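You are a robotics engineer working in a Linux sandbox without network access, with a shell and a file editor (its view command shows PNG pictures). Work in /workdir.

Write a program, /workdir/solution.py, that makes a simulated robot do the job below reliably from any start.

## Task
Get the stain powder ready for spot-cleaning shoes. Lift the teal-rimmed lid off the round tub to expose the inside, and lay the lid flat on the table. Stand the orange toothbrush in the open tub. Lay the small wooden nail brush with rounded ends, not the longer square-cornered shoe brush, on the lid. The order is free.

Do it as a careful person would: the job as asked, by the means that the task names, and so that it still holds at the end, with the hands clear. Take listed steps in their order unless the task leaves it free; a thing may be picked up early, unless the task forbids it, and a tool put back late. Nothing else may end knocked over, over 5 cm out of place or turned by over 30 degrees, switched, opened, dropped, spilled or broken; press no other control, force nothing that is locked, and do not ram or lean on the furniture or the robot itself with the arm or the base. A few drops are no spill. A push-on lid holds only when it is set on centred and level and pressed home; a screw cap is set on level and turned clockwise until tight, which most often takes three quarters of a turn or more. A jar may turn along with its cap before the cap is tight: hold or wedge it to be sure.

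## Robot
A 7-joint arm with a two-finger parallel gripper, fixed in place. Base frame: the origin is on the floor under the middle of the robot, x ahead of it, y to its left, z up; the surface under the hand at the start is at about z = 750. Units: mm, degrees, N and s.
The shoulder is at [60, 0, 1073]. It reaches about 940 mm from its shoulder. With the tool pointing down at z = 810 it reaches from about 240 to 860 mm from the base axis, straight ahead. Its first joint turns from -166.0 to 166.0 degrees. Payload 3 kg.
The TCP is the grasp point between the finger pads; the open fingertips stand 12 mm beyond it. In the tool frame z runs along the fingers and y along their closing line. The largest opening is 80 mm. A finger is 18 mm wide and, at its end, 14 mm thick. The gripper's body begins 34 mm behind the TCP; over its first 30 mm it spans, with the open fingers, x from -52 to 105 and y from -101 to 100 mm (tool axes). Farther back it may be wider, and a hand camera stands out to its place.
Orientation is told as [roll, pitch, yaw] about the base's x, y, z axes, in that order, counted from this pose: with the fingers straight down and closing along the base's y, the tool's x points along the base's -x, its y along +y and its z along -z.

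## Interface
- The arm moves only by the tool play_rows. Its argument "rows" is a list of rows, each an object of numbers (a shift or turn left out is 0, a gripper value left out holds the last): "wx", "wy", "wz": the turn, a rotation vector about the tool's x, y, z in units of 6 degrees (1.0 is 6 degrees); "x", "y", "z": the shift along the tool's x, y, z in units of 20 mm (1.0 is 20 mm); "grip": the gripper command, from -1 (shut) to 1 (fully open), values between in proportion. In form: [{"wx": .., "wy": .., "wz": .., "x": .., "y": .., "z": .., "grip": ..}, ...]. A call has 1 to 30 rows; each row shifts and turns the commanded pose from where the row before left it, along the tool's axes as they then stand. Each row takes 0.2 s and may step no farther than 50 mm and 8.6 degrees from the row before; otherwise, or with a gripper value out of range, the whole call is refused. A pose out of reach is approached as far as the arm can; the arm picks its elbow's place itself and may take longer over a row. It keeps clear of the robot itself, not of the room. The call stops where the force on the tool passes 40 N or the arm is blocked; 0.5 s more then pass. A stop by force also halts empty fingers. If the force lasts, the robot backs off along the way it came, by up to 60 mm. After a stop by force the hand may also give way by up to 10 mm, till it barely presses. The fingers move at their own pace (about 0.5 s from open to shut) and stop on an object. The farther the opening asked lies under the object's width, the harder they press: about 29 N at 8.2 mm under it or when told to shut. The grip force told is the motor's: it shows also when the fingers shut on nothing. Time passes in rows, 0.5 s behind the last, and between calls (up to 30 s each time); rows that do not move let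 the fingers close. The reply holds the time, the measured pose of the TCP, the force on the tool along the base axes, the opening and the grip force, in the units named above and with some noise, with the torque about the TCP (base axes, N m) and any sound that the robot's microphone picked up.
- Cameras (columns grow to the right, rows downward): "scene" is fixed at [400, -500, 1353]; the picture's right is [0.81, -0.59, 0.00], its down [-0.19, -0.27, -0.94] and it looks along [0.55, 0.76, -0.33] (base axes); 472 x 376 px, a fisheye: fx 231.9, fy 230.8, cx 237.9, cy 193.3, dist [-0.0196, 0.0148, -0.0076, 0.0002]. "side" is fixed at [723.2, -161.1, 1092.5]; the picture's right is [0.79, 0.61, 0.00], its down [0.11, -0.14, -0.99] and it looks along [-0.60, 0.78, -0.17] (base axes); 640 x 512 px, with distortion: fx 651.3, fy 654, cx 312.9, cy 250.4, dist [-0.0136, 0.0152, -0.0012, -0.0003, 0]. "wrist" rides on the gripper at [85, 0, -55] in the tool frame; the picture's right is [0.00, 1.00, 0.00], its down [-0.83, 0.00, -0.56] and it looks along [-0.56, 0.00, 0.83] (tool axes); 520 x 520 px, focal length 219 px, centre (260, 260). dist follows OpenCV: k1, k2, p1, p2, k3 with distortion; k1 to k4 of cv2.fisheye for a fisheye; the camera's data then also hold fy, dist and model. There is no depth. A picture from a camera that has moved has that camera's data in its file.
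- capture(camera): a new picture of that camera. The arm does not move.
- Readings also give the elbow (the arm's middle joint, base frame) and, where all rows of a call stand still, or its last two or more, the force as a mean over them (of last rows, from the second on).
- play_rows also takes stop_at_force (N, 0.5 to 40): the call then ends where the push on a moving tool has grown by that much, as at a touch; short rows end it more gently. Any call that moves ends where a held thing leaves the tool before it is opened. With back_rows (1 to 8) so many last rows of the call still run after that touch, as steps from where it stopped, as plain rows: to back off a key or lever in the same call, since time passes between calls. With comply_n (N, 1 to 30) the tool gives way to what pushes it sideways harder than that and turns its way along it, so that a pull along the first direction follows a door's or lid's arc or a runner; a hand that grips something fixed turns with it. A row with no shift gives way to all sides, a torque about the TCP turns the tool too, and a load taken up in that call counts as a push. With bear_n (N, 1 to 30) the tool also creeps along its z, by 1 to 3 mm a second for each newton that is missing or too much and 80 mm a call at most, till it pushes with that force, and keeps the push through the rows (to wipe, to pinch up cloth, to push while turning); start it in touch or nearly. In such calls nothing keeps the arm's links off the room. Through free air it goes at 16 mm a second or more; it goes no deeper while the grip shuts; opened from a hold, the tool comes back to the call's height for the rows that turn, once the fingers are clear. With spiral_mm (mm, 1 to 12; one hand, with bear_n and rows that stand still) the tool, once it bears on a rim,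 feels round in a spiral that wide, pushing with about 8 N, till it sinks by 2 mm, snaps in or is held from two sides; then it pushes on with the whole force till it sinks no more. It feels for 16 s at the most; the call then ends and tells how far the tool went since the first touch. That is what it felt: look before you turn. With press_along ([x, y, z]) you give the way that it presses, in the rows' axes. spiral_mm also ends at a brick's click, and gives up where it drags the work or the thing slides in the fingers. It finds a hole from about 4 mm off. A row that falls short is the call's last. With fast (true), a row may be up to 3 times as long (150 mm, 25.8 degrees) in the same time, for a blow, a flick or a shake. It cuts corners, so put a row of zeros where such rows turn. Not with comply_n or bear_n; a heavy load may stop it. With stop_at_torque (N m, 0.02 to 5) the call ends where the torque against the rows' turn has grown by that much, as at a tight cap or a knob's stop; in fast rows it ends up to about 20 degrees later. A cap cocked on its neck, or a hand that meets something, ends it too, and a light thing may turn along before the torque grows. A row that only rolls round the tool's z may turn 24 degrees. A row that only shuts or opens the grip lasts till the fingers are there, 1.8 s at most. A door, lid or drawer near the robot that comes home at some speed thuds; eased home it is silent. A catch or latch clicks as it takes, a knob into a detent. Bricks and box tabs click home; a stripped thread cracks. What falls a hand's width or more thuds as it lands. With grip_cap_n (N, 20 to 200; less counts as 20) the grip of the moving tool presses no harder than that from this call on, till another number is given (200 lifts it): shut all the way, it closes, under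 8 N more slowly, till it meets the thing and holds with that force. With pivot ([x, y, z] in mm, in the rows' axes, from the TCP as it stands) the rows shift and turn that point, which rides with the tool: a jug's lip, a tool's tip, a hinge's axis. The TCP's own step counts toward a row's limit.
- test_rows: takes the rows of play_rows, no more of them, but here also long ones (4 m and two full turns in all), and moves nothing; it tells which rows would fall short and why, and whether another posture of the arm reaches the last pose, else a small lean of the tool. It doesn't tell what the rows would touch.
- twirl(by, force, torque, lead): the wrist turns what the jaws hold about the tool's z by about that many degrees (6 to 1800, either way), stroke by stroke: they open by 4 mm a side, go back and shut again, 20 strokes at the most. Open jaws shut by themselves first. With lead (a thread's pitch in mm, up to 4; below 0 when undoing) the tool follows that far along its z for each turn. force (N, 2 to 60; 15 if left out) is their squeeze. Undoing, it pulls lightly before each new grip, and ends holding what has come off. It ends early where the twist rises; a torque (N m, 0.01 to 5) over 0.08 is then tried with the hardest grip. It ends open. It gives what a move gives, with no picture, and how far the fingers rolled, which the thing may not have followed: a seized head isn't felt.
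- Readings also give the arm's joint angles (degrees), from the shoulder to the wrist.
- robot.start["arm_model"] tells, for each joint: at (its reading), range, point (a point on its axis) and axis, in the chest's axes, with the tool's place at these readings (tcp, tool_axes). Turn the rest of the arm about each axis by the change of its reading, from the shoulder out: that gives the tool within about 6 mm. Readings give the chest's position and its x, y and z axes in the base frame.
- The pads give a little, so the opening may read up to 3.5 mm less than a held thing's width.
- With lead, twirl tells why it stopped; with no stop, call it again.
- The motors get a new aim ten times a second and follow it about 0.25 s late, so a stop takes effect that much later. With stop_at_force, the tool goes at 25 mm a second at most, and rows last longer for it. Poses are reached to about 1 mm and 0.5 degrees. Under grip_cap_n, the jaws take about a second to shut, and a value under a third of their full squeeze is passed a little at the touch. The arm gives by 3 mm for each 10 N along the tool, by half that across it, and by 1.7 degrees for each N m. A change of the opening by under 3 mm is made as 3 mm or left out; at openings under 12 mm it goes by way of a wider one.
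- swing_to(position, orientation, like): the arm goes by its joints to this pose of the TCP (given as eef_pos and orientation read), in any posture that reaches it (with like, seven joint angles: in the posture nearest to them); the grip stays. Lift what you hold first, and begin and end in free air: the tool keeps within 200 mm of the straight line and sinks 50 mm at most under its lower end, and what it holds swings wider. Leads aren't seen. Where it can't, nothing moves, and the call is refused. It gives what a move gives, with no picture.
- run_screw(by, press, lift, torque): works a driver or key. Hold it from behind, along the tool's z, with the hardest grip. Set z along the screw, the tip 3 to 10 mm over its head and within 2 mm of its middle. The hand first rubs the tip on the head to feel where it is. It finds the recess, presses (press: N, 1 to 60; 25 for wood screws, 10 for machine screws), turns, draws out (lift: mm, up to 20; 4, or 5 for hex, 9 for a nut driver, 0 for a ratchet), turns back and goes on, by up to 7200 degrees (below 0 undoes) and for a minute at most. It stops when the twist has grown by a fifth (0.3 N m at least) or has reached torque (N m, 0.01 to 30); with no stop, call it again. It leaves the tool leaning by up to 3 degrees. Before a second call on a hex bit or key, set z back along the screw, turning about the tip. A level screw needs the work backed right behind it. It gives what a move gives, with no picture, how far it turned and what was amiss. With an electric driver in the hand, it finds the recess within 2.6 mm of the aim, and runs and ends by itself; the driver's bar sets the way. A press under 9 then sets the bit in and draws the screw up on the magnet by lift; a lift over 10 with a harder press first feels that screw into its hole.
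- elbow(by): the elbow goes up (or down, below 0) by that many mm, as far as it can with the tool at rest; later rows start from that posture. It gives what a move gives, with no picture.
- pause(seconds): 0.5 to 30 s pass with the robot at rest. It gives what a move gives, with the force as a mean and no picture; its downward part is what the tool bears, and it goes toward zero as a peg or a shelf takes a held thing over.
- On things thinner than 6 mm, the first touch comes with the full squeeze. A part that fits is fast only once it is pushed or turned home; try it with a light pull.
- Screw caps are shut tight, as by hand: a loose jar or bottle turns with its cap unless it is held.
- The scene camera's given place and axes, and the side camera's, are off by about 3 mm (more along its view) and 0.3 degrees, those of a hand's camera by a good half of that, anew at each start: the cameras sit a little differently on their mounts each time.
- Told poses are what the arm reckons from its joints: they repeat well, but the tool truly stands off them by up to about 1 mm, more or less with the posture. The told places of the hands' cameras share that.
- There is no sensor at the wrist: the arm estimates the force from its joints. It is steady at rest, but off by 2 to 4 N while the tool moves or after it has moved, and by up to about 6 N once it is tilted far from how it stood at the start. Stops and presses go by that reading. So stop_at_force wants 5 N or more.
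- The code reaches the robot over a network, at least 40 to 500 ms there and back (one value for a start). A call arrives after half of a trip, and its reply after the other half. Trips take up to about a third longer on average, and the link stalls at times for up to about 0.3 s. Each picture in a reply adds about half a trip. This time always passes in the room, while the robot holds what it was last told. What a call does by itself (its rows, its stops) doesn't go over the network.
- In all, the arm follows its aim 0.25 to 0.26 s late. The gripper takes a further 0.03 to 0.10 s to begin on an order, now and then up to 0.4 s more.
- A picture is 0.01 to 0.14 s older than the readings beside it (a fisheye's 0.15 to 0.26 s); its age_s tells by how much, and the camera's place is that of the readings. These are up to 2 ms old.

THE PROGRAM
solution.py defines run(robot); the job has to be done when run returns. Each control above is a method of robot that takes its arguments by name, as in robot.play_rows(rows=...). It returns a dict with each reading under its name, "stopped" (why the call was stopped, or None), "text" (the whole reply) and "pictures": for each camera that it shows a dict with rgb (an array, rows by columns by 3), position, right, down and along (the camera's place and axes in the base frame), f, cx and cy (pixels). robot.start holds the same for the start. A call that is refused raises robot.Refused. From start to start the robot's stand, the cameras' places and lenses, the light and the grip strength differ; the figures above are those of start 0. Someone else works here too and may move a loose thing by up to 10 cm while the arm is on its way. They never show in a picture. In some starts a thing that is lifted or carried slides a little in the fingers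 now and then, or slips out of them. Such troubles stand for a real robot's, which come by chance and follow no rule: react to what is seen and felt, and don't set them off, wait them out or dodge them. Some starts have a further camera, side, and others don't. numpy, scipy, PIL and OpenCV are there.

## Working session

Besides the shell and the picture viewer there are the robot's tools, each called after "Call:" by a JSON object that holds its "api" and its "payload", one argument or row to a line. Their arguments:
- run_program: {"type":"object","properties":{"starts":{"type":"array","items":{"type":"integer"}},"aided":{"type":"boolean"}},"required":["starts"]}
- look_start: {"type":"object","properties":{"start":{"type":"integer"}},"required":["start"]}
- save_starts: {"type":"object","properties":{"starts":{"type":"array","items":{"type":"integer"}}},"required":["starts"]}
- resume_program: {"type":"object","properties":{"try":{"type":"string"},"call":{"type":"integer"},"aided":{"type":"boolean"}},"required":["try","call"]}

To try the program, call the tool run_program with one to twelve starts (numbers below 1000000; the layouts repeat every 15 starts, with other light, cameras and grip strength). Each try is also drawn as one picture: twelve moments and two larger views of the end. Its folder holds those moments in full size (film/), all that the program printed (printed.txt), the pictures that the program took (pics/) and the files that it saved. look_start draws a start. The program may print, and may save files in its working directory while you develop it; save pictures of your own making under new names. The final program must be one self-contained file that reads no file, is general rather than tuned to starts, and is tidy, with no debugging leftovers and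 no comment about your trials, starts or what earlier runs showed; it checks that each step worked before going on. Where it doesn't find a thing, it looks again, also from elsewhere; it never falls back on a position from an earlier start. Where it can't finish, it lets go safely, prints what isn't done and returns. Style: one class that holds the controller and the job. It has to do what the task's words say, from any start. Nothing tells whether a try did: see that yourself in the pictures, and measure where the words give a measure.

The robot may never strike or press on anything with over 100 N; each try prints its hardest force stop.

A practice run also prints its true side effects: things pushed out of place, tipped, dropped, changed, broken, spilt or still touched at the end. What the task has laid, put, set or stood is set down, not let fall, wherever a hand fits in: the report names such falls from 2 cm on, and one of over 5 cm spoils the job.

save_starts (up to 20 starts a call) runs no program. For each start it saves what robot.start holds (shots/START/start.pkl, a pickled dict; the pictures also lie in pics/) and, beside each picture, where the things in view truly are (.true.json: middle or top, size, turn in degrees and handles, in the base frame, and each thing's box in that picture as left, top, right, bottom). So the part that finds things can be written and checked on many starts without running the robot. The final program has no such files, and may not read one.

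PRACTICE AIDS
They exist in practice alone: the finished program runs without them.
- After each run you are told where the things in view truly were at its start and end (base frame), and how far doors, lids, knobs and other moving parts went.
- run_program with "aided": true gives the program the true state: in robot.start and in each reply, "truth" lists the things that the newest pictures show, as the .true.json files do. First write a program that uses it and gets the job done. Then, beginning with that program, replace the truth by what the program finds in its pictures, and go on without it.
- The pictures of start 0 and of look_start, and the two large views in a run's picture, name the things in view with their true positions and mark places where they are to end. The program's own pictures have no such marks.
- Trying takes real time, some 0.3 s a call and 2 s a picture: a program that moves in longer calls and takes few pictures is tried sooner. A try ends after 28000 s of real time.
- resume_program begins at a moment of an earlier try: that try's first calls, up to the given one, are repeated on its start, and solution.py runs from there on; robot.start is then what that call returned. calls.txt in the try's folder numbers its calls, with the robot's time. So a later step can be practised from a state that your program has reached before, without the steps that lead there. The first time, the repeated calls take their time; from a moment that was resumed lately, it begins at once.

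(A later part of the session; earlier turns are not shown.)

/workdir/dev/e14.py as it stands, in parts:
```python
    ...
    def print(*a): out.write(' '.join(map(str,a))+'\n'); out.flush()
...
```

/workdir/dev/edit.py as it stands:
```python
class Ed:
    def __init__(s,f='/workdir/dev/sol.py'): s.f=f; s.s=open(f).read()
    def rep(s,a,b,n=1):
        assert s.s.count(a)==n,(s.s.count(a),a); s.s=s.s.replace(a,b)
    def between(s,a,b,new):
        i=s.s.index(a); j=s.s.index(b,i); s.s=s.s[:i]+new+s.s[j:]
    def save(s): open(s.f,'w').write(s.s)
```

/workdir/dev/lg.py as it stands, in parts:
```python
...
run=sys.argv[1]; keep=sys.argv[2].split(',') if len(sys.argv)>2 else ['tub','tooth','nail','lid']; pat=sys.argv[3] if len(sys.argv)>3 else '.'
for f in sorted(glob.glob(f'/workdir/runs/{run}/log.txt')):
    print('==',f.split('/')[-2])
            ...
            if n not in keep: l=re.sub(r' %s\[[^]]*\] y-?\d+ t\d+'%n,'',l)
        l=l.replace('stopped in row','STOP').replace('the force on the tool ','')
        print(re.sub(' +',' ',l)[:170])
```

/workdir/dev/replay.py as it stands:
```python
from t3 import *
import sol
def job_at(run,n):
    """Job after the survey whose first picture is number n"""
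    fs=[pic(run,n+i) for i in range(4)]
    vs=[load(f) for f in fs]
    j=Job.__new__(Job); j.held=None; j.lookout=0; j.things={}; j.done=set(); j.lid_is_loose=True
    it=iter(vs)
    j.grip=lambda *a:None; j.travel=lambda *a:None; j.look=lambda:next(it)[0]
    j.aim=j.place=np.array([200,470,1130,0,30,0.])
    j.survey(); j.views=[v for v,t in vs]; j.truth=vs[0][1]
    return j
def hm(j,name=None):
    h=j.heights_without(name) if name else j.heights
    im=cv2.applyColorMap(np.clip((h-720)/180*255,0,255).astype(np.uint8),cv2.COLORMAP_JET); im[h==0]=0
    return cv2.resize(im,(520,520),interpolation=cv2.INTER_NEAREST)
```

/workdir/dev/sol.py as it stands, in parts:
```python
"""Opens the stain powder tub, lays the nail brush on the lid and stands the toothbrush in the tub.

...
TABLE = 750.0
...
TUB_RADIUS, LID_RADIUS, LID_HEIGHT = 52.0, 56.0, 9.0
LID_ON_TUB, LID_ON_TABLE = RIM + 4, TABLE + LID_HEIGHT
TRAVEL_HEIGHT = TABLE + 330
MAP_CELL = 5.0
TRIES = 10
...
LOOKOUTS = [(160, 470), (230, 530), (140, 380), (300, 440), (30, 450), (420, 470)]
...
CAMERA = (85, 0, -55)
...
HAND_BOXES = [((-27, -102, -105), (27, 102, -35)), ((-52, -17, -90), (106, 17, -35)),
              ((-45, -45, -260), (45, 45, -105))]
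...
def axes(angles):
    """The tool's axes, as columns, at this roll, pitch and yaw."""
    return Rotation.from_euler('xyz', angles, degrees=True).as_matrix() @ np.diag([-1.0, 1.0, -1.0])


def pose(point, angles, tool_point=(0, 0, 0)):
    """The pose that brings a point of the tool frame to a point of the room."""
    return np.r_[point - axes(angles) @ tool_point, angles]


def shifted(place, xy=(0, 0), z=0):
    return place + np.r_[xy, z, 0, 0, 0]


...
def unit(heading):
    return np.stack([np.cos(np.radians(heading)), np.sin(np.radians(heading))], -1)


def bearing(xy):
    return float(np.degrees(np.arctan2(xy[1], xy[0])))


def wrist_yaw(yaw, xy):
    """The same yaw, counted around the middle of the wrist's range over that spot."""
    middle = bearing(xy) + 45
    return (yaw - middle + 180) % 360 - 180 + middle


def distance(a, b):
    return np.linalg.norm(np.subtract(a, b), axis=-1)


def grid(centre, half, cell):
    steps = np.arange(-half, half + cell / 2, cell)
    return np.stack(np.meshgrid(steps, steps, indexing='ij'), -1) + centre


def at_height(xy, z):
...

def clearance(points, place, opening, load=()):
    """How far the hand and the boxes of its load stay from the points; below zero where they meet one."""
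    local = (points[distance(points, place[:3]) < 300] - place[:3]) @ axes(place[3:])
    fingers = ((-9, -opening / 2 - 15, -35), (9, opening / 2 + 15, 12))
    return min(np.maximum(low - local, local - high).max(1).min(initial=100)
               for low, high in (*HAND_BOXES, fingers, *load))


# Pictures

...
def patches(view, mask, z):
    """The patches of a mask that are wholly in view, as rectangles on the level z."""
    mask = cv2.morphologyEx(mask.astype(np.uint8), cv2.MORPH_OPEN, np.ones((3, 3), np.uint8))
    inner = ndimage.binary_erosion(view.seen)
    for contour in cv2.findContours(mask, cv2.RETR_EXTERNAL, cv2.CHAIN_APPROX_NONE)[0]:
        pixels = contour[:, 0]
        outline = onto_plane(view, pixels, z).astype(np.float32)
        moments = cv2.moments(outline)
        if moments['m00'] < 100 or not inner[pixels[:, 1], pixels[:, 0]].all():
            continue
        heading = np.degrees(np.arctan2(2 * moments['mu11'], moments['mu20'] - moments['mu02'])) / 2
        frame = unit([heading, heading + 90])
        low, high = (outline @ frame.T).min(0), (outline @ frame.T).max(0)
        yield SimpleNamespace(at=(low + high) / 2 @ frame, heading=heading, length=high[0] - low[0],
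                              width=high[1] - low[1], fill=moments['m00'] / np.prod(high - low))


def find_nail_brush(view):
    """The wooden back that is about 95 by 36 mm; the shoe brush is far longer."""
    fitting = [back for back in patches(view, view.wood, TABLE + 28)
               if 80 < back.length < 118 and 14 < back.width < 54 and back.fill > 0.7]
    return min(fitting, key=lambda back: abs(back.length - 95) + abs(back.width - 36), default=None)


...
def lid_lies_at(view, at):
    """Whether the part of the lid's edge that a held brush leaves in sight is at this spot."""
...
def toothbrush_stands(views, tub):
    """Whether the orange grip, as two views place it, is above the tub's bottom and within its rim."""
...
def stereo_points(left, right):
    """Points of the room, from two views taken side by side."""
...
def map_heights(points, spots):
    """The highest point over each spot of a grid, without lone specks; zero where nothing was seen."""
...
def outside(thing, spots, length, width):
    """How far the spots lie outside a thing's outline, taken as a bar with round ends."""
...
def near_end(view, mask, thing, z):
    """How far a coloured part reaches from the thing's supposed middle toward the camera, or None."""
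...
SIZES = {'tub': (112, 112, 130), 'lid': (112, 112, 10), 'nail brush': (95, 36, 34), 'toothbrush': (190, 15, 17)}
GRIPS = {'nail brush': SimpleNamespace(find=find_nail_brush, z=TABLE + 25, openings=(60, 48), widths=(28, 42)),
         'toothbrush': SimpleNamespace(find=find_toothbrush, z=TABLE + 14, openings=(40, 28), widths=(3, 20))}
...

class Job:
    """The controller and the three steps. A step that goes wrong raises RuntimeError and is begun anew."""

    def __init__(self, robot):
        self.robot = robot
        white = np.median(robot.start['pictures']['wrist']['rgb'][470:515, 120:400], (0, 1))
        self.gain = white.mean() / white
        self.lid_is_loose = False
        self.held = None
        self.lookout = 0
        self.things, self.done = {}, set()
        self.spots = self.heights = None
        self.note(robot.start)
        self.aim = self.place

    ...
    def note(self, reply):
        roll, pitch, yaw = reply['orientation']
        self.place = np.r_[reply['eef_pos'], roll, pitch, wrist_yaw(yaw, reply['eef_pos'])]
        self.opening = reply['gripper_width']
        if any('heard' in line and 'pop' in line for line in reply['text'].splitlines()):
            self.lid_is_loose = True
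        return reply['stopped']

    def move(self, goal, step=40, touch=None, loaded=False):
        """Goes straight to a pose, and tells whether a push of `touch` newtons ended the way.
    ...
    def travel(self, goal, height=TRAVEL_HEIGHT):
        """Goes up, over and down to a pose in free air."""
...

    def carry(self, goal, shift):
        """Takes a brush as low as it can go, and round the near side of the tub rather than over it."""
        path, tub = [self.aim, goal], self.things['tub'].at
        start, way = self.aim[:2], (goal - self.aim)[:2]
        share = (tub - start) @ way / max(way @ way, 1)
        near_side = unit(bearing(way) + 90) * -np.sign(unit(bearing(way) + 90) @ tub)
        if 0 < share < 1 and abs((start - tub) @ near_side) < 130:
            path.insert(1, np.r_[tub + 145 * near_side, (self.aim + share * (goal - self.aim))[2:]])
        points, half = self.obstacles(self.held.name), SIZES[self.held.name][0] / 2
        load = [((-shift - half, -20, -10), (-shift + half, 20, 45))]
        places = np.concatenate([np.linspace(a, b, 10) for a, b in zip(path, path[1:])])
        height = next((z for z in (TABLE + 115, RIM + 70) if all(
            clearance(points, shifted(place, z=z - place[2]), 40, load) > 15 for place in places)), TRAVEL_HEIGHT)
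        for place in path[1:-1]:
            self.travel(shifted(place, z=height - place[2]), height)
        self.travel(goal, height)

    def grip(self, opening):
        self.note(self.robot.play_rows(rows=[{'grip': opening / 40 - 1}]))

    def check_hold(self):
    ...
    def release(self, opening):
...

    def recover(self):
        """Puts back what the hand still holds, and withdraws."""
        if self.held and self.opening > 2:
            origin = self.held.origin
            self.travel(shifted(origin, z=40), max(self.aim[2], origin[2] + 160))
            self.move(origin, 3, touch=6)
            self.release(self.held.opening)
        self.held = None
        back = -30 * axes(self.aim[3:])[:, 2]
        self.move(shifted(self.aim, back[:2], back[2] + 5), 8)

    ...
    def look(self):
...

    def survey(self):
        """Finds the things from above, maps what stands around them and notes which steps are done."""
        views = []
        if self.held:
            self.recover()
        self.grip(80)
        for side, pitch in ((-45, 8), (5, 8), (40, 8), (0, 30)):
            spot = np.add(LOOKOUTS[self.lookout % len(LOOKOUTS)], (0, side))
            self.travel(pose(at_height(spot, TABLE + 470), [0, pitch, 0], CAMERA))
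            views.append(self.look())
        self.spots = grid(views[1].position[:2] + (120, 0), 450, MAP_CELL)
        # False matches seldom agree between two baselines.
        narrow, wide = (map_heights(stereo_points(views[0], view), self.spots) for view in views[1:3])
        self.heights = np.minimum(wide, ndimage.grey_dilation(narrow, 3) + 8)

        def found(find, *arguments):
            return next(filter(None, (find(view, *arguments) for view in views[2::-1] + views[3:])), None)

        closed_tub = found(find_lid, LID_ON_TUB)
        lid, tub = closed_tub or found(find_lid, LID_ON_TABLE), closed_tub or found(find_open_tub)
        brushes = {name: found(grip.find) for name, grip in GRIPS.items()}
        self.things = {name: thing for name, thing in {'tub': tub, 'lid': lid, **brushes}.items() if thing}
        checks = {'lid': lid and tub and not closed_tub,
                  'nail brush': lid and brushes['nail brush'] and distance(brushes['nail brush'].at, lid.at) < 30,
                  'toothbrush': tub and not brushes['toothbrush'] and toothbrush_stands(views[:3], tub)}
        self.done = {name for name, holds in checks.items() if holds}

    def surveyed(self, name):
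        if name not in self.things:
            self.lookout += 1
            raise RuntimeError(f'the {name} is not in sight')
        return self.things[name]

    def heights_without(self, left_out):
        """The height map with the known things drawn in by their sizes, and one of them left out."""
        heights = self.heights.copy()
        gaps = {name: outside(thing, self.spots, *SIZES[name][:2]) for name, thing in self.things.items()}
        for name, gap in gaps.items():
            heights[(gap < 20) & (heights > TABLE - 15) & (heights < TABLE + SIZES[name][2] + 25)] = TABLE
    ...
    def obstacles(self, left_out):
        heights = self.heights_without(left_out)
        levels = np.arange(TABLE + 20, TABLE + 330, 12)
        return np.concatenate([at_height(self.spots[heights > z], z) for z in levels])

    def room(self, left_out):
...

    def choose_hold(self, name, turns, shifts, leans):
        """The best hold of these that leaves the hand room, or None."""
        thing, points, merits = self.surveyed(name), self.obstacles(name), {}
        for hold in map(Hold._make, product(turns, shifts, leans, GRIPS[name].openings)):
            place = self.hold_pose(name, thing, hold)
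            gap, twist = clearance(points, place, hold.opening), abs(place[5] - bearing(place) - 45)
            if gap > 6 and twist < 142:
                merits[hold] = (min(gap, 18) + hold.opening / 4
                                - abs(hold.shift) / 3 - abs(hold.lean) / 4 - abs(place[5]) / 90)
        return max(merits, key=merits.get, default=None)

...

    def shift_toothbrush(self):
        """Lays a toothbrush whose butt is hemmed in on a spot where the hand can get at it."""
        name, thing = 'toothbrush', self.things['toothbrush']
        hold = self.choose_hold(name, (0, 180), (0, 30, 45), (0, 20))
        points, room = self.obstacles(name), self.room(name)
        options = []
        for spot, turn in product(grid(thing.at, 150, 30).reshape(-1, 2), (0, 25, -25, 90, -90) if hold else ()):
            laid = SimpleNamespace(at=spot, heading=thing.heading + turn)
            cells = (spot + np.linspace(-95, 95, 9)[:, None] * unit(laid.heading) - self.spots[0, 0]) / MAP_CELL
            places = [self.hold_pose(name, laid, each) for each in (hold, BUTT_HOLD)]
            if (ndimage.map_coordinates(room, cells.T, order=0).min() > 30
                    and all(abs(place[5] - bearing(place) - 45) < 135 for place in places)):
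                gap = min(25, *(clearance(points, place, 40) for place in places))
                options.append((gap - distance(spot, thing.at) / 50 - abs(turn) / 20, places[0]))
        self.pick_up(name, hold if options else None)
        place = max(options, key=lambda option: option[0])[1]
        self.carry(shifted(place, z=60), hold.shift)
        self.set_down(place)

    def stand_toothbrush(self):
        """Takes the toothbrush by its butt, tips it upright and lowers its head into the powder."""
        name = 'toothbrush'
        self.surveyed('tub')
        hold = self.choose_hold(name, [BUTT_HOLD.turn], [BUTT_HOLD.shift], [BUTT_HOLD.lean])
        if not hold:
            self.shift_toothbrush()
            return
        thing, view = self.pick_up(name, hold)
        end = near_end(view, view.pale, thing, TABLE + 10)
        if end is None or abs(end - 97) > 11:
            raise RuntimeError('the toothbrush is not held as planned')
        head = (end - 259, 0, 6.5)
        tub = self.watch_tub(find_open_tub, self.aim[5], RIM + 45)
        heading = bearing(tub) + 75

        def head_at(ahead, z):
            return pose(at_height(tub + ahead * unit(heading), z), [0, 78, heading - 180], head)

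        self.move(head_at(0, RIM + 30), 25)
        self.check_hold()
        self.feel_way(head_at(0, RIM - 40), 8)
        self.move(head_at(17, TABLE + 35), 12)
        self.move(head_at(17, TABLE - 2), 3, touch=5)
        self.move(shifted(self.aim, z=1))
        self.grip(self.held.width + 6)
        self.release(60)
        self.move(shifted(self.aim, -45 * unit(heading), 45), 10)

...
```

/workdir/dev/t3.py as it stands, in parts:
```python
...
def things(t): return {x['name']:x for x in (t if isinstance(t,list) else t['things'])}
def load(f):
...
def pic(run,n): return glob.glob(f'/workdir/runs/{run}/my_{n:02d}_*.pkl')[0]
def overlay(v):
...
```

View /tmp/o.png

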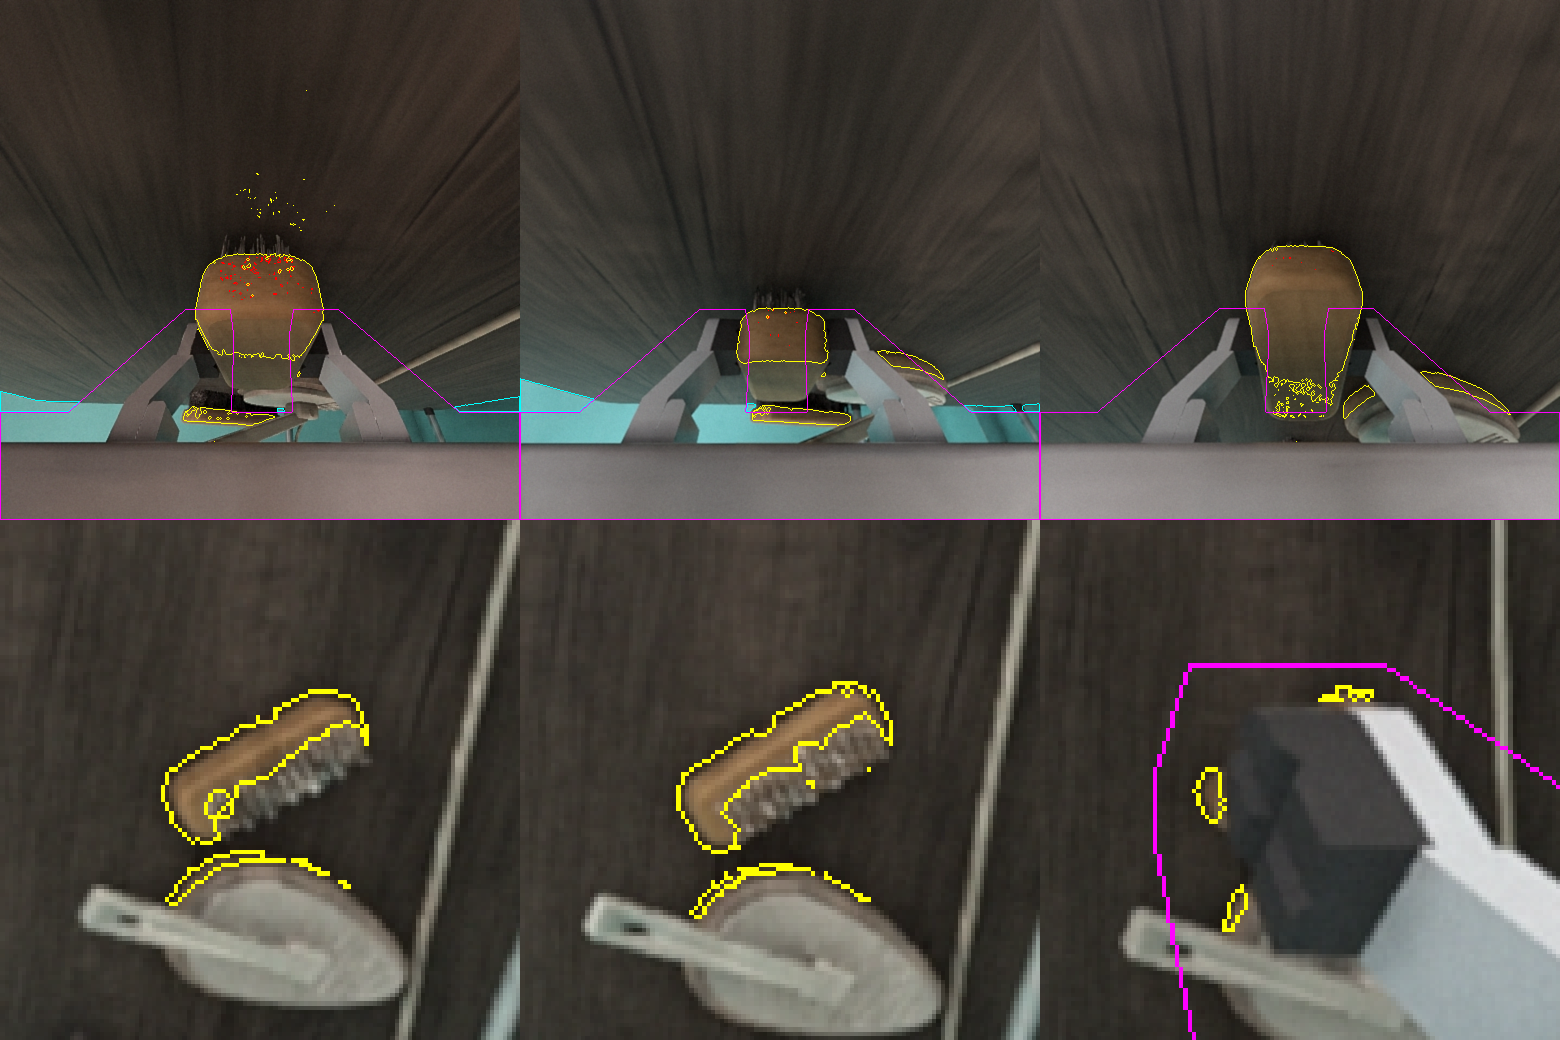

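```bash
cd /workdir/dev && python - <<'EOF'
import pickle,glob
for f in sorted(glob.glob('/workdir/runs/037_start8/my_*.pkl'))[20:43]:
    p,t,l=pickle.load(open(f,'rb'))
    t=t if isinstance(t,list) else t['things']
    h=[x for x in t if x['name']=='scrubber handle']
    if h: print(f[-18:],l['eef_pos'],l['orientation'],h[0]['centre'])
    if h: last=h[0]
print(last)
p,t,l=pickle.load(open(glob.glob('/workdir/runs/037_start8/my_10*.pkl')[0],'rb'))
print([x for x in (t if isinstance(t,list) else t['things']) if 'scrub' in x['name']])
EOF
cat > a.py <<'EOF'
from replay import *
ims=[]
for n in (25,32,39):
    j=job_at('037_start8',n); pts=j.obstacles('nail brush')
    near=pts[distance(pts[:,:2],(400,640))<45]
    print(j.things['nail brush'].at, j.choose_hold('nail brush',(0, 180), (0, 12, -12, 25, -25), (0, 20, -15)), near.min(0),near.max(0))
    im=hm(j); c=((np.array([400,640])-j.spots[0,0])/905*520).astype(int)
    ims.append(cv2.resize(im[c[0]-65:c[0]+65,c[1]-65:c[1]+65],(520,520),interpolation=0))
row=[overlay(load(pic('037_start8',n))[0]) for n in (30,31,37)]
cv2.imwrite('/tmp/o.png',np.vstack([np.hstack(ims),np.hstack(row)]))
EOF
python a.py
```

```text
8/my_21_survey.pkl [236.1, 475.5, 1153.6] [0.1, 8.2, 0.2] [421.0, 661.0, 803.0]
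8/my_22_survey.pkl [236.4, 510.4, 1154.7] [0.2, 8.1, 0.2] [421.0, 661.0, 803.0]
8/my_23_survey.pkl [206.5, 470.8, 1129.6] [0.0, 30.1, 0.1] [421.0, 661.0, 803.0]
/my_24_pick_up.pkl [300.2, 589.9, 844.1] [0.1, 0.2, 4.0] [421.0, 661.0, 803.0]
8/my_26_survey.pkl [236.1, 475.4, 1154.0] [0.1, 8.0, 0.2] [421.0, 661.0, 803.0]
8/my_27_survey.pkl [236.2, 511.5, 1153.7] [0.1, 8.0, 0.1] [421.0, 661.0, 803.0]
8/my_28_survey.pkl [205.4, 471.4, 1129.7] [0.3, 29.8, 0.3] [421.0, 661.0, 803.0]
/my_29_pick_up.pkl [335.7, 620.3, 845.6] [0.0, -15.1, 3.5] [421.0, 661.0, 803.0]
/my_30_pick_up.pkl [338.9, 617.8, 844.1] [0.1, -15.1, 2.6] [421.0, 661.0, 803.0]
/my_31_pick_up.pkl [339.0, 618.4, 776.4] [0.0, -15.1, 2.7] [421.0, 661.0, 803.0]
8/my_33_survey.pkl [236.0, 475.5, 1154.1] [-0.2, 8.0, -0.1] [421.0, 661.0, 803.0]
8/my_34_survey.pkl [236.2, 510.5, 1153.6] [-0.1, 8.0, -0.1] [421.0, 661.0, 803.0]
8/my_35_survey.pkl [205.3, 470.2, 1130.0] [0.1, 29.8, 0.1] [421.0, 661.0, 803.0]
/my_36_pick_up.pkl [323.7, 618.1, 844.8] [-0.1, -15.1, 4.9] [421.0, 661.0, 803.0]
/my_37_pick_up.pkl [323.9, 619.9, 844.6] [-0.1, -15.0, 2.9] [421.0, 661.0, 803.0]
/my_38_pick_up.pkl [324.5, 619.4, 775.9] [-0.1, -15.0, 3.0] [421.0, 661.0, 803.0]
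8/my_41_survey.pkl [237.3, 510.6, 1153.1] [0.0, 8.0, 0.1] [437.0, 660.0, 792.0]
{'name': 'scrubber handle', 'centre': [437.0, 660.0, 792.0], 'handles': [[435.0, 655.0, 792.0]], 'moves': 'turns', 'axis': [-0.94, 0.34, 0.0], 'pivot': [461.0, 728.0, 783.0], 'now': 5.7, 'shut_open': [0.0, 80.0]}
[{'name': 'scrubber handle', 'centre': [421.0, 661.0, 803.0], 'handles': [[419.0, 657.0, 804.0]], 'moves': 'turns', 'axis': [-0.89, 0.45, 0.0], 'pivot': [453.0, 724.0, 783.0], 'now': 14.9, 'shut_open': [0.0, 80.0]}, {'name': 'white scrubber', 'centre': [455.0, 728.0, 778.0], 'size': [130.0, 73.0, 19.0], 'yaw': 63.0, 'tilt': 0, 'foot_top_z': [768.0, 787.0]}, {'name': 'scrubber pad', 'centre': [451.0, 721.0, 759.0], 'corners': [[470.0, 791.0, 759.0], [399.0, 685.0, 759.0], [453.0, 658.0, 759.0], [497.0, 777.0, 759.0]], 'top_z': 768.0}]
[348.5 619.1] Hold(turn=0, shift=12, lean=-15, opening=60) [385.  601.6 770. ] [430.  681.6 818. ]
[348.9 621. ] Hold(turn=0, shift=25, lean=-15, opening=60) [384.9 602.1 770. ] [429.9 682.1 818. ]
[352.2 622.5] Hold(turn=0, shift=0, lean=0, opening=60) [411.  596.8 770. ] [441.  666.8 806. ]
```

View /tmp/o.png

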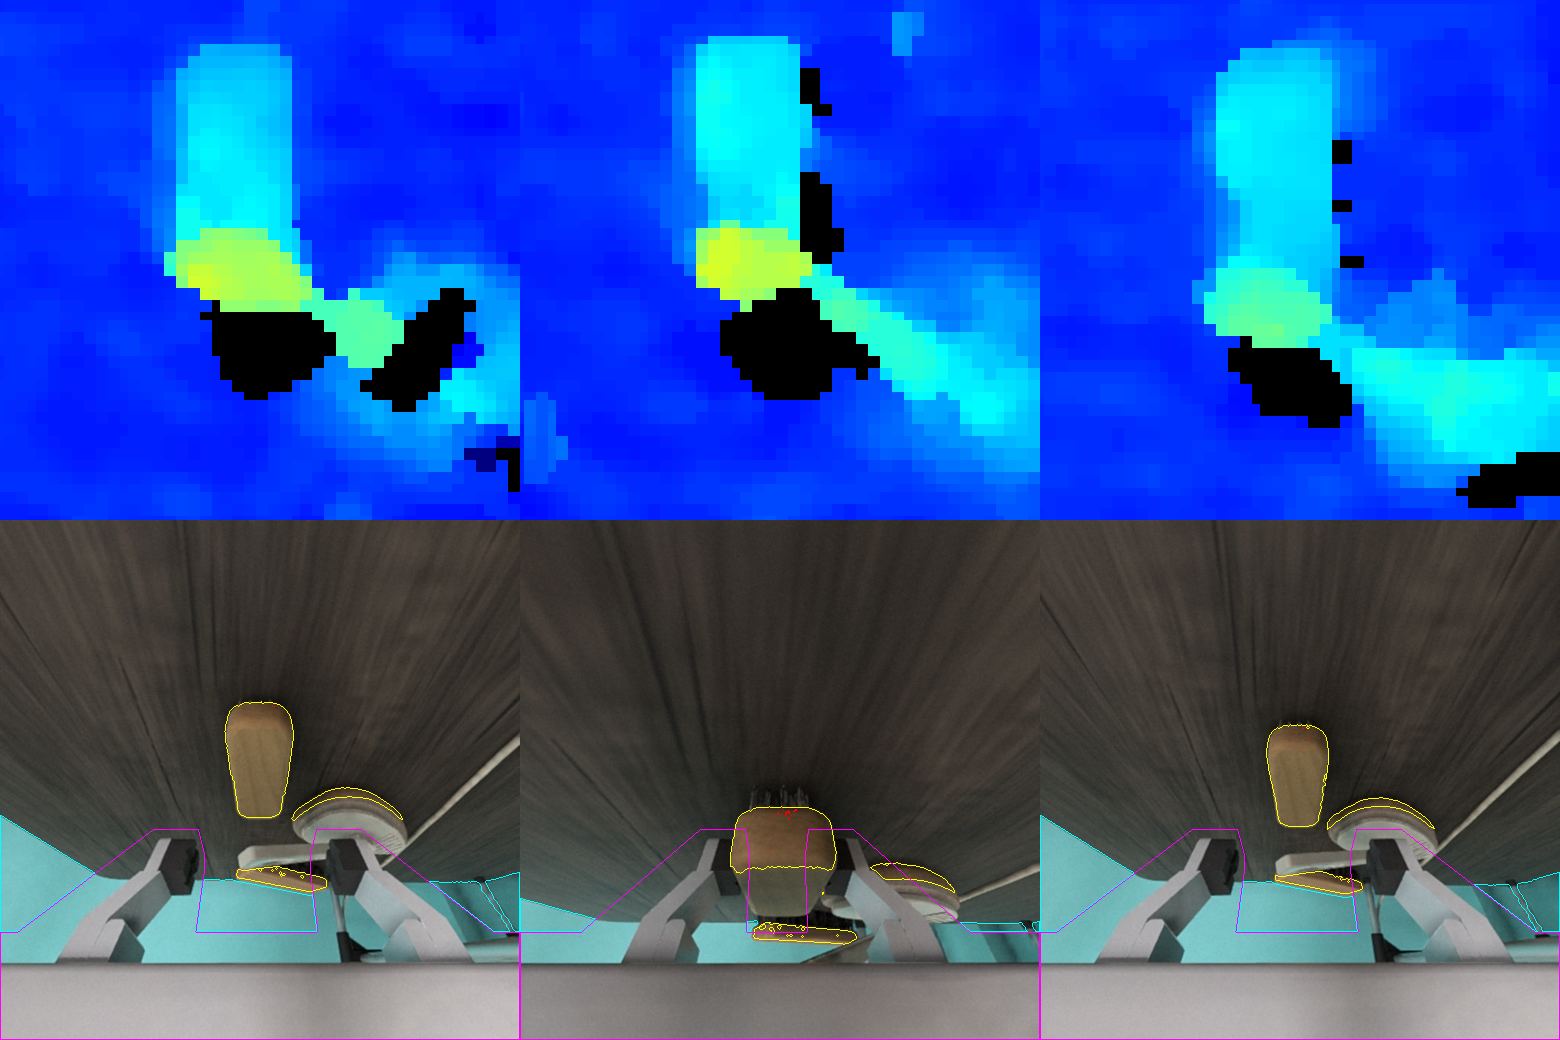

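```bash
cd /workdir && grep -H 'left the tool' runs/03[2-7]*/log.txt | grep -v PRINT | grep -v recover | sed -E 's#runs/##; s#/log.txt##; s/ (tub|lid)\[[^]]*\] y-?[0-9]+ t[0-9]+//g; s/stopped in row/R/; s/: the held.*//' | cut -c1-200
```

```text
032_start3:56 hover_over:450 91.2 [361,580,811,0,0,0] w 0.0  tooth[380,450,758] y0 t0 nail[355,583,767] y6 t0 R 1
032_start3:187 shift_toot:661 319.1 [283,408,872,0,0,-154] w 0.0  tooth[253,393,759] y27 t1 nail[168,425,770] y37 t0 R 4
032_start3:210 shift_toot:661 365.6 [411,446,855,0,0,-150] w 0.0  tooth[374,430,758] y30 t11 nail[167,427,770] y37 t0 R 10
033_start15:100 pick_up:647 172.9 [314,450,792,0,0,0] w 0.0  tooth[378,453,758] y-1 t0 HELD[-64,3,34] nail[68,443,776] y5 t0 R 3
033_start2:177 watch_tub:479 243.9 [224,420,906,0,0,1] w 0.0  tooth[275,425,759] y-2 t1 HELD[-50,4,147] nail[24,450,776] y12 t0 R 6
033_start3:60 lay_nail_b:677 97.1 [360,578,866,0,0,0] w 0.0  tooth[380,450,758] y0 t0 nail[363,571,767] y29 t1 HELD[-2,-7,99] R 3
033_start3:82 lay_nail_b:677 129.5 [291,485,865,0,0,31] w 0.0  tooth[380,450,758] y0 t0 nail[313,515,767] y32 t0 HELD[-34,14,98] R 6
036_start1:63 pick_up:656 103.0 [362,529,804,0,0,0] w 0.0  tooth[380,400,758] y0 t0 nail[359,530,767] y0 t0 HELD[3,1,37] R 3
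036_start1:141 lay_nail_b:680 215.4 [275,452,900,0,-15,-179] w 0.0  tooth[380,400,758] y0 t0 nail[273,455,795] y0 t71 HELD[25,-4,102] R 5
036_start7:93 watch_tub:484 163.8 [317,398,854,0,0,0] w 0.0  tooth[381,397,758] y0 t11 HELD[-64,0,96] nail[85,385,776] y2 t0 R 3
037_start4:64 lay_nail_b:684 89.3 [357,531,811,0,0,0] w 0.0  tooth[380,400,758] y0 t0 nail[358,538,767] y1 t0 HELD[-1,7,44] R 1
037_start8:64 lay_nail_b:684 90.2 [304,583,809,0,0,0] w 0.0  tooth[330,450,758] y0 t0 nail[306,587,767] y3 t0 HELD[-2,4,42] R 1
037_start8:133 pick_up:659 183.6 [339,618,806,0,-15,3] w 0.0  tooth[90,589,847] y-27 t75 nail[356,619,767] y3 t0 HELD[-6,0,42] R 3
037_start8:183 lay_nail_b:684 252.6 [355,623,911,0,0,2] w 0.0  tooth[90,589,847] y-27 t75 nail[355,696,767] y-56 t180 HELD[-3,73,144] R 5
```

```bash
cd /workdir/dev && cat > a.py <<'EOF'
from t3 import *
from multiprocessing import Pool
def work(f):
    v,t=load(f); out=[]
    nail=t.get('nail brush')
    for p in patches(v,v.wood,TABLE+28):
        if 70<p.length<135 and p.width>10:
            good=nail is not None and distance(p.at,nail['centre'][:2])<35
            out.append((good,f[14:],p.at.round(),round(p.length),round(p.width),round(p.fill,2),round(p.fill*p.length*p.width),nail and nail['tilt']))
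    return out
fs=[f for f in sorted(glob.glob('/workdir/runs/03[3-7]*/my_*.pkl')) if 'survey' in f or 'pick_up' in f]
R=sum(Pool(8).map(work,fs),[])
g=[r for r in R if r[0] and r[-1]<10]; print(len(fs),len(g),np.percentile([r[3:7] for r in g],[0,1,50,99,100],axis=0))
print('odd');[print(*r[1:]) for r in R if r[0] and r[-1]>=10]
b=[r for r in R if not r[0]]; print(len(b))
import collections
C=collections.defaultdict(list)
for r in b: C[tuple((r[2]/60).round().astype(int)*60)].append(r[3:7])
for k,v in sorted(C.items()): print([int(x) for x in k],len(v),np.min(v,0),np.max(v,0))
EOF
time python a.py; nproc
```

```text
858 651 [[  82.    34.     0.8 2992. ]
 [  95.    35.     0.8 3009. ]
 [ 103.    44.     0.9 4062. ]
 [ 114.    56.5    0.9 5072. ]
 [ 116.    60.     0.9 5224. ]]
odd
036_start1/my_44_survey.pkl [266. 453.] 79 44 0.78 2706 71
036_start1/my_45_survey.pkl [266. 450.] 78 43 0.78 2639 71
036_start1/my_46_survey.pkl [265. 449.] 81 45 0.75 2731 71
036_start1/my_47_survey.pkl [266. 450.] 75 44 0.77 2532 71
037_start8/my_46_survey.pkl [337. 682.] 102 52 0.52 2755 180
037_start8/my_47_survey.pkl [338. 685.] 103 49 0.56 2838 180
037_start8/my_48_survey.pkl [338. 686.] 102 49 0.53 2655 180
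037_start8/my_50_survey.pkl [340. 685.] 102 47 0.5 2383 180
037_start8/my_51_survey.pkl [341. 688.] 101 47 0.5 2381 180
037_start8/my_52_survey.pkl [343. 690.] 100 48 0.55 2663 180
037_start8/my_53_survey.pkl [342. 690.] 102 46 0.5 2359 180
037_start8/my_54_survey.pkl [352. 669.] 132 74 0.38 3713 180
037_start8/my_55_survey.pkl [337. 683.] 103 53 0.53 2906 180
037_start8/my_56_survey.pkl [337. 683.] 102 49 0.55 2798 180
037_start8/my_58_survey.pkl [336. 680.] 103 56 0.51 2913 180
037_start8/my_59_survey.pkl [338. 683.] 103 54 0.51 2841 180
037_start8/my_60_survey.pkl [337. 682.] 103 52 0.53 2880 180
037_start8/my_62_survey.pkl [337. 681.] 102 55 0.53 3014 180
037_start8/my_63_survey.pkl [338. 681.] 102 53 0.52 2815 180
037_start8/my_64_survey.pkl [337. 684.] 102 51 0.53 2707 180
037_start8/my_66_survey.pkl [343. 682.] 103 48 0.46 2266 180
037_start8/my_67_survey.pkl [342. 685.] 102 47 0.46 2211 180
037_start8/my_68_survey.pkl [344. 684.] 101 46 0.48 2251 180
037_start8/my_69_survey.pkl [344. 685.] 103 48 0.46 2268 180
037_start8/my_71_survey.pkl [333. 684.] 105 52 0.58 3154 180
037_start8/my_72_survey.pkl [333. 685.] 102 53 0.57 3047 180
037_start8/my_74_survey.pkl [348. 682.] 104 44 0.4 1833 180
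037_start8/my_75_survey.pkl [347. 684.] 103 44 0.4 1828 180
037_start8/my_76_survey.pkl [347. 683.] 103 44 0.4 1810 180
037_start8/my_77_survey.pkl [348. 683.] 103 43 0.4 1768 180
037_start8/my_78_survey.pkl [348. 683.] 102 44 0.4 1813 180
037_start8/my_79_survey.pkl [347. 685.] 103 43 0.4 1816 180
037_start8/my_80_survey.pkl [347. 683.] 103 44 0.41 1844 180
037_start8/my_81_survey.pkl [348. 684.] 103 44 0.4 1828 180
037_start8/my_82_survey.pkl [347. 683.] 103 44 0.4 1834 180
037_start8/my_83_survey.pkl [348. 683.] 102 46 0.39 1817 180
037_start8/my_84_survey.pkl [347. 683.] 103 43 0.41 1830 180
037_start8/my_85_survey.pkl [348. 684.] 103 44 0.4 1824 180
037_start8/my_86_survey.pkl [346. 683.] 104 43 0.4 1811 180
037_start8/my_87_survey.pkl [348. 684.] 103 45 0.4 1879 180
037_start8/my_88_survey.pkl [348. 683.] 102 43 0.4 1758 180
037_start8/my_89_survey.pkl [348. 684.] 104 44 0.39 1794 180
037_start8/my_90_survey.pkl [348. 684.] 104 46 0.39 1849 180
037_start8/my_91_survey.pkl [347. 683.] 104 44 0.41 1859 180
037_start8/my_92_survey.pkl [348. 684.] 104 46 0.39 1853 180
11
[-60, 900] 1 [  94.    56.     0.5 2888. ] [  94.    56.     0.5 2888. ]
[0, 840] 1 [  84.    35.     0.9 2655. ] [  84.    35.     0.9 2655. ]
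[0, 900] 2 [  82.    33.     0.9 2531. ] [  83.   37.    1. 2940.]
[360, 720] 4 [ 90.   43.    0.2 753. ] [ 94.   45.    0.2 893. ]
[420, 660] 3 [ 72.   29.    0.3 676. ] [ 73.   39.    0.4 988. ]
2
real	0m8.614s
user	0m15.812s
sys	0m0.682s
```

```bash
cd /workdir/dev && cp sol.py sol_v2.py && cat > e.py <<'EOF'
from edit import Ed
e=Ed()
e.rep("TRAVEL_HEIGHT = TABLE + 330\n","TRAVEL_HEIGHT = TABLE + 260\nHOVER, LIFT = 68, 40\n")
e.between("def clearance(","# Pictures",'''def clearance(points, place, opening):
    """How far the hand stays from the points; below zero where it meets one."""
    local = (points[distance(points, place[:3]) < 300] - place[:3]) @ axes(place[3:])
    fingers = ((-9, -opening / 2 - 15, -35), (9, opening / 2 + 15, 12))
    return min(np.maximum(low - local, local - high).max(1).min(initial=100) for low, high in (*HAND_BOXES, fingers))


''')
e.rep("""        moments = cv2.moments(outline)
        if moments['m00'] < 100 or not inner[pixels[:, 1], pixels[:, 0]].all():
            continue
""","""        area, moments = cv2.contourArea(outline), cv2.moments(cv2.convexHull(outline))
        if area < 100 or not inner[pixels[:, 1], pixels[:, 0]].all():
            continue
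""")
e.rep("width=high[1] - low[1], fill=moments['m00'] / np.prod(high - low))","width=high[1] - low[1], area=area)")
e.rep('''    """The wooden back that is about 95 by 36 mm; the shoe brush is far longer."""''','''    """The wooden back that is about 95 by 36 mm, whichever side is up; the shoe brush is far longer."""''')
e.rep("if 80 < back.length < 118 and 14 < back.width < 54 and back.fill > 0.7]","if 80 < back.length < 118 and 14 < back.width < 56 and back.area > 1200]")
e.between("    def carry(","    def grip(","")
e.between("    def recover(","        self.held = None\n        back",'''    def recover(self):
        """Puts back what the hand still holds, and withdraws."""
        if self.held and self.opening > 2:
            origin = self.held.origin
            has_left = distance(origin[:2], self.aim[:2]) > 10
            self.travel(shifted(origin, z=LIFT), max(self.aim[2], origin[2] + 160) if has_left else 0)
            self.move(origin, 3, touch=6)
            self.release(self.held.opening)
''')
e.between("    def survey(","    def surveyed(",'''    def survey(self):
        """Finds the things from above, maps what stands around them and notes which steps are done."""
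        views = []
        if self.held:
            self.recover()
        self.grip(80)
        for side, pitch in ((-45, 8), (5, 8), (40, 8), (0, 30)):
            spot = np.add(LOOKOUTS[self.lookout % len(LOOKOUTS)], (0, side))
            self.travel(pose(at_height(spot, TABLE + 470), [0, pitch, 0], CAMERA))
            if not views:
                self.note(self.robot.elbow(by=200))
            views.append(self.look())
        self.spots = grid(views[1].position[:2] + (120, 0), 450, MAP_CELL)
        # False matches seldom agree between two baselines.
        narrow, wide = (map_heights(stereo_points(views[0], view), self.spots) for view in views[1:3])
        self.heights = np.minimum(wide, ndimage.grey_dilation(narrow, 3) + 8)

        def sightings(find, *arguments):
            return filter(None, (find(view, *arguments) for view in views[2::-1] + views[3:]))

        closed_tub = next(sightings(find_lid, LID_ON_TUB), None)
        tub = closed_tub or next(sightings(find_open_tub), None)
        lid = closed_tub or next(sightings(find_lid, LID_ON_TABLE), None)
        nail_brush = next(filter(self.lies_low, sightings(find_nail_brush)), None)
        stands = tub and not closed_tub and toothbrush_stands(views[:3], tub)
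        toothbrush = None if stands else next(filter(self.lies_low, sightings(find_toothbrush)), None)
        things = {'tub': tub, 'lid': lid, 'nail brush': nail_brush, 'toothbrush': toothbrush}
        checks = {'lid': lid and tub and not closed_tub, 'toothbrush': stands,
                  'nail brush': lid and nail_brush and distance(nail_brush.at, lid.at) < 30}
        self.things = {name: thing for name, thing in things.items() if thing}
        self.done = {name for name, holds in checks.items() if holds}

    def lies_low(self, thing):
        """Whether the map bears out that a thing lies on the table, and isn't something higher up before it."""
        around = self.heights[distance(self.spots, thing.at) < 35]
        return len(around) > 0 and np.mean(abs(around - TABLE - 20) < 35) > 0.5

''')
e.rep("""        levels = np.arange(TABLE + 20, TABLE + 330, 12)
        return np.concatenate([at_height(self.spots[heights > z], z) for z in levels])
""","""        walls = [at_height(self.spots[heights > z], z) for z in np.arange(TABLE + 40, TABLE + 330, 20)]
        return np.concatenate([np.dstack([self.spots, heights])[heights > TABLE + 20], *walls])
""")
e.between("    def choose_hold(","    def shift_toothbrush(",'''    def choose_hold(self, name, holds):
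        """The best of these holds that leaves the hand room, or None."""
        thing, points, merits = self.surveyed(name), self.obstacles(name), {}
        for hold in map(Hold._make, holds):
            place = self.hold_pose(name, thing, hold)
            gap, twist = clearance(points, place, hold.opening), abs(place[5] - bearing(place) - 45)
            if gap > 6 and twist < 142:
                merits[hold] = (min(gap, 18) + hold.opening / 4
                                - abs(hold.shift) / 3 - abs(hold.lean) / 4 - abs(place[5]) / 90)
        return max(merits, key=merits.get, default=None)

    @staticmethod
    def hold_pose(name, thing, hold):
        yaw = wrist_yaw(thing.heading + hold.turn, thing.at)
        point = at_height(thing.at - hold.shift * unit(yaw), GRIPS[name].z + abs(hold.lean) / 8)
        return pose(point, [0, hold.lean, yaw])

    def loaded_clearance(self, points, place):
        """How far the hand and the brush in it stay from the points."""
        name = self.held.name
        brush = SimpleNamespace(at=place[:2] + self.held.hold.shift * unit(place[5]), heading=place[5])
        beside = outside(brush, points[:, :2], *SIZES[name][:2])
        above = place[2] - (GRIPS[name].z - TABLE) - points[:, 2]
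        return min(clearance(points, place, self.held.width), np.maximum(beside, above).min(initial=100))

    def hover_over(self, name, holds):
        """Brings the hand above a brush and corrects its place from there, until it is seen to lie still."""
        hold, steady = None, False
        for looks in range(6):
            hold = hold and self.choose_hold(name, [hold]) or self.choose_hold(name, holds)
            if not hold:
                self.lookout += 1
                raise RuntimeError(f'the hand has no room at the {name}')
            thing = self.things[name]
            above = shifted(self.hold_pose(name, thing, hold), z=HOVER)
            if abs(self.opening - hold.opening) > 3:
                self.grip(hold.opening)
            way = distance(above, self.aim)
            self.travel(above, TRAVEL_HEIGHT if way > 35 else 0)
            if steady and way < 6:
                return hold
            seen = GRIPS[name].find(self.look())
            if not seen or distance(seen.at, thing.at) > 30:
                break
            turned = (seen.heading - thing.heading + 90) % 180 - 90
            steady = looks > 0 and distance(seen.at, thing.at) < 3 and abs(turned) < 3
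            self.things[name] = SimpleNamespace(at=seen.at, heading=thing.heading + turned)
        raise RuntimeError(f'the {name} is no longer where it was')

    def pick_up(self, name, holds):
        """Takes a brush, and tells how far from its supposed middle its near end is seen in the grip."""
        hold, grip = self.hover_over(name, holds), GRIPS[name]
        place = self.hold_pose(name, self.things[name], hold)
        if self.move(place, 4, touch=8):
            if self.aim[2] > place[2] + 4:
                raise RuntimeError(f'something is in the way at the {name}')
            self.move(shifted(self.aim, z=1.5))
        self.grip(0)
        self.held = SimpleNamespace(name=name, hold=hold, origin=self.aim, opening=hold.opening, width=self.opening)
        if not grip.widths[0] < self.opening < grip.widths[1]:
            self.release(hold.opening)
            raise RuntimeError(f'the fingers missed the {name}')
        view = self.look()
        end = near_end(view, getattr(view, grip.end_colour), self.things[name], grip.end_z)
        if end is None or abs(end - SIZES[name][0] / 2) > grip.leeway:
            raise RuntimeError(f'the {name} is not held as planned')
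        self.lift()
        return end

    def lift(self):
        """Lifts a brush, first drawing it out from under whatever overhangs it."""
        points = self.obstacles(self.held.name)

        def merit(draw):
            gaps = (clearance(points, shifted(self.aim, draw, 4), self.held.width),
                    self.loaded_clearance(points, shifted(self.aim, draw, LIFT)))
            return min(*gaps, 10) - distance(draw, 0) / 8

        draw = max((reach * unit(heading) for reach in (0, 12, 24, 36) for heading in range(0, 360, 45)), key=merit)
        if draw.any():
            self.move(shifted(self.aim, z=4))
            self.move(shifted(self.aim, draw), 5)
            self.held.origin = shifted(self.held.origin, draw)
        self.move(shifted(self.held.origin, z=LIFT), 10)
        self.check_hold()

    def carry(self, goal):
        """Takes a brush to above a pose, as low as it can go and by the shortest bend that is clear."""
        points, start = self.obstacles(self.held.name), self.aim
        points = points[distance(points[:, :2], (start + goal)[:2] / 2) < distance(start[:2], goal[:2]) / 2 + 250]
        bends = [(start + goal) / 2 + np.r_[xy, 0, 0, 0, turn]
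                 for xy in grid([0, 0], 100, 20).reshape(-1, 2) for turn in (0, 25, -25, 50)]
        bends.sort(key=lambda bend: distance(bend, start) + distance(bend, goal))
        for height, bend in product(start[2] + np.array([0, 50, 130]), bends):
            path = np.array([start, bend, goal])
            path[:, 2] = height
            places = (path[1] + share * (end - path[1]) for share in np.linspace(0, 0.9, 10) for end in path[::2])
            if all(self.loaded_clearance(points, place) > 12 for place in places):
                for place in path:
                    self.move(place, 20)
                break
        else:
            height = TRAVEL_HEIGHT
        self.travel(np.r_[goal[:2], start[2], goal[3:]], height)
        self.check_hold()

    def set_down(self, place):
        if self.move(place, 2.5, touch=6) and self.aim[2] > place[2] + 22:
            raise RuntimeError(f'something is under the {self.held.name}')
        self.check_hold()
        self.release(self.held.opening)
        self.move(shifted(self.aim, z=60), 15)

    def lay_nail_brush(self):
        name, lid = 'nail brush', self.surveyed('lid')
        self.surveyed('tub')
        self.pick_up(name, NAIL_BRUSH_HOLDS)
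        points, hold = self.obstacles(name), self.held.hold._replace(turn=0)
        places = [shifted(self.hold_pose(name, SimpleNamespace(at=lid.at, heading=heading), hold), z=LID_HEIGHT)
                  for heading in bearing(lid.at) + np.arange(-75, 166, 15)]
        place = max(places, key=lambda option: clearance(points, shifted(option, z=LIFT), hold.opening).clip(max=55)
                    - abs(option[5] - self.aim[5]) / 10)
        self.carry(place)
        if not lid_lies_at(self.look(), lid.at):
            raise RuntimeError('the lid is no longer where it was')
        self.set_down(shifted(place, z=-7))

''')
e.between("    def shift_toothbrush(","        head = (end",'''    def shift_toothbrush(self):
        """Lays a toothbrush whose butt is hemmed in on a spot where the hand can get at it."""
        name = 'toothbrush'
        self.pick_up(name, MIDDLE_HOLDS)
        thing, points, room = self.things[name], self.obstacles(name), self.room(name)
        options = []
        for spot, turn in product(grid(thing.at, 150, 30).reshape(-1, 2), (0, 25, -25, 90, -90)):
            laid = SimpleNamespace(at=spot, heading=thing.heading + turn)
            cells = (spot + np.linspace(-95, 95, 9)[:, None] * unit(laid.heading) - self.spots[0, 0]) / MAP_CELL
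            places = [self.hold_pose(name, laid, hold) for hold in (self.held.hold, BUTT_HOLDS[0])]
            if (ndimage.map_coordinates(room, cells.T, order=0).min() > 30
                    and all(abs(place[5] - bearing(place) - 45) < 135 for place in places)):
                gap = min(25, *(clearance(points, place, 40) for place in places))
                options.append((gap - distance(spot, thing.at) / 50 - abs(turn) / 20, places[0]))
        if not options:
            raise RuntimeError('no free spot for the toothbrush is in sight')
        place = max(options, key=lambda option: option[0])[1]
        self.carry(place)
        self.set_down(place)

    def stand_toothbrush(self):
        """Takes the toothbrush by its butt, tips it upright and lowers its head into the powder."""
        self.surveyed('tub')
        if not self.choose_hold('toothbrush', BUTT_HOLDS):
            self.shift_toothbrush()
            return
        end = self.pick_up('toothbrush', BUTT_HOLDS)
''')
e.between("GRIPS = {","class Job",'''GRIPS = {'nail brush': SimpleNamespace(find=find_nail_brush, z=TABLE + 23, widths=(24, 42),
                                       end_colour='wood', end_z=TABLE + 19, leeway=20),
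         'toothbrush': SimpleNamespace(find=find_toothbrush, z=TABLE + 14, widths=(3, 20),
                                       end_colour='pale', end_z=TABLE + 10, leeway=13)}

# The hand is turned against the brush's heading and leans about its closing line; the brush's middle
# lies `shift` beyond the TCP as the camera sees it.
Hold = namedtuple('Hold', 'turn shift lean opening')
NAIL_BRUSH_HOLDS = [Hold(*hold) for hold in product((0, 180), (0, 12, -12, 25, -25), (0, 20, -15), (60, 48))]
BUTT_HOLDS = [Hold(0, 67, 0, opening) for opening in (40, 28)]
MIDDLE_HOLDS = [Hold(*hold) for hold in product((0, 180), (0, 30, 45), (0, 20), (40, 28))]


''')
e.rep("for hold in map(Hold._make, holds):","for hold in holds:")
e.save()
EOF
python e.py && sed -i 's/j.grip=lambda \*a:None;/j.grip=lambda *a:None; j.note=lambda r:None; j.robot=SimpleNamespace(elbow=lambda by:None);/' replay.py && cat > a.py <<'EOF'
from replay import *
import re
# near_end over all in-hand pictures
for log in sorted(glob.glob('/workdir/runs/03[67]*/log.txt')):
    L=open(log).read().split('\n')
    for i,l in enumerate(L):
        m=re.search(r'pick_up:65[58] PIC (\S+)',l)
        if m:
            f=log.replace('log.txt',m.group(1)+'.pkl'); v,t=load(f); _,_,r=pickle.load(open(f,'rb'))
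            name='nail brush' if r['gripper_width']>25 else 'toothbrush'; g=GRIPS[name]
            th=SimpleNamespace(at=np.array(t[name]['centre'][:2]),heading=t[name]['yaw'])
            print(name[0],round(r['orientation'][1]),near_end(v,getattr(v,g.end_colour),th,g.end_z),end=' | ')
EOF
python a.py
```

```text
t 0 91.0 | t 0 100.0 | n 0 47.0 | n -15 50.0 | t 0 98.0 | n 0 47.0 | t 0 99.0 | n 0 52.0 | t 0 104.0 | t 0 99.0 | n 0 46.0 | t 0 98.0 | t 0 98.0 | n 0 48.0 | t 0 99.0 | n 0 47.0 | t 0 98.0 | n 0 47.0 | t 0 99.0 | n 0 48.0 | t 0 99.0 | n 0 47.0 | t 0 99.0 | n 0 51.0 | n 0 51.0 | t 0 103.0 | t 0 101.0 | n 0 48.0 | t 0 97.0 | n -15 47.0 | n 0 47.0 | n 0 52.0 | t 0 104.0 | n -15 57.0 | n -15 59.0 | n 0 52.0 | t 0 96.0 | n 0 45.0 | 
```

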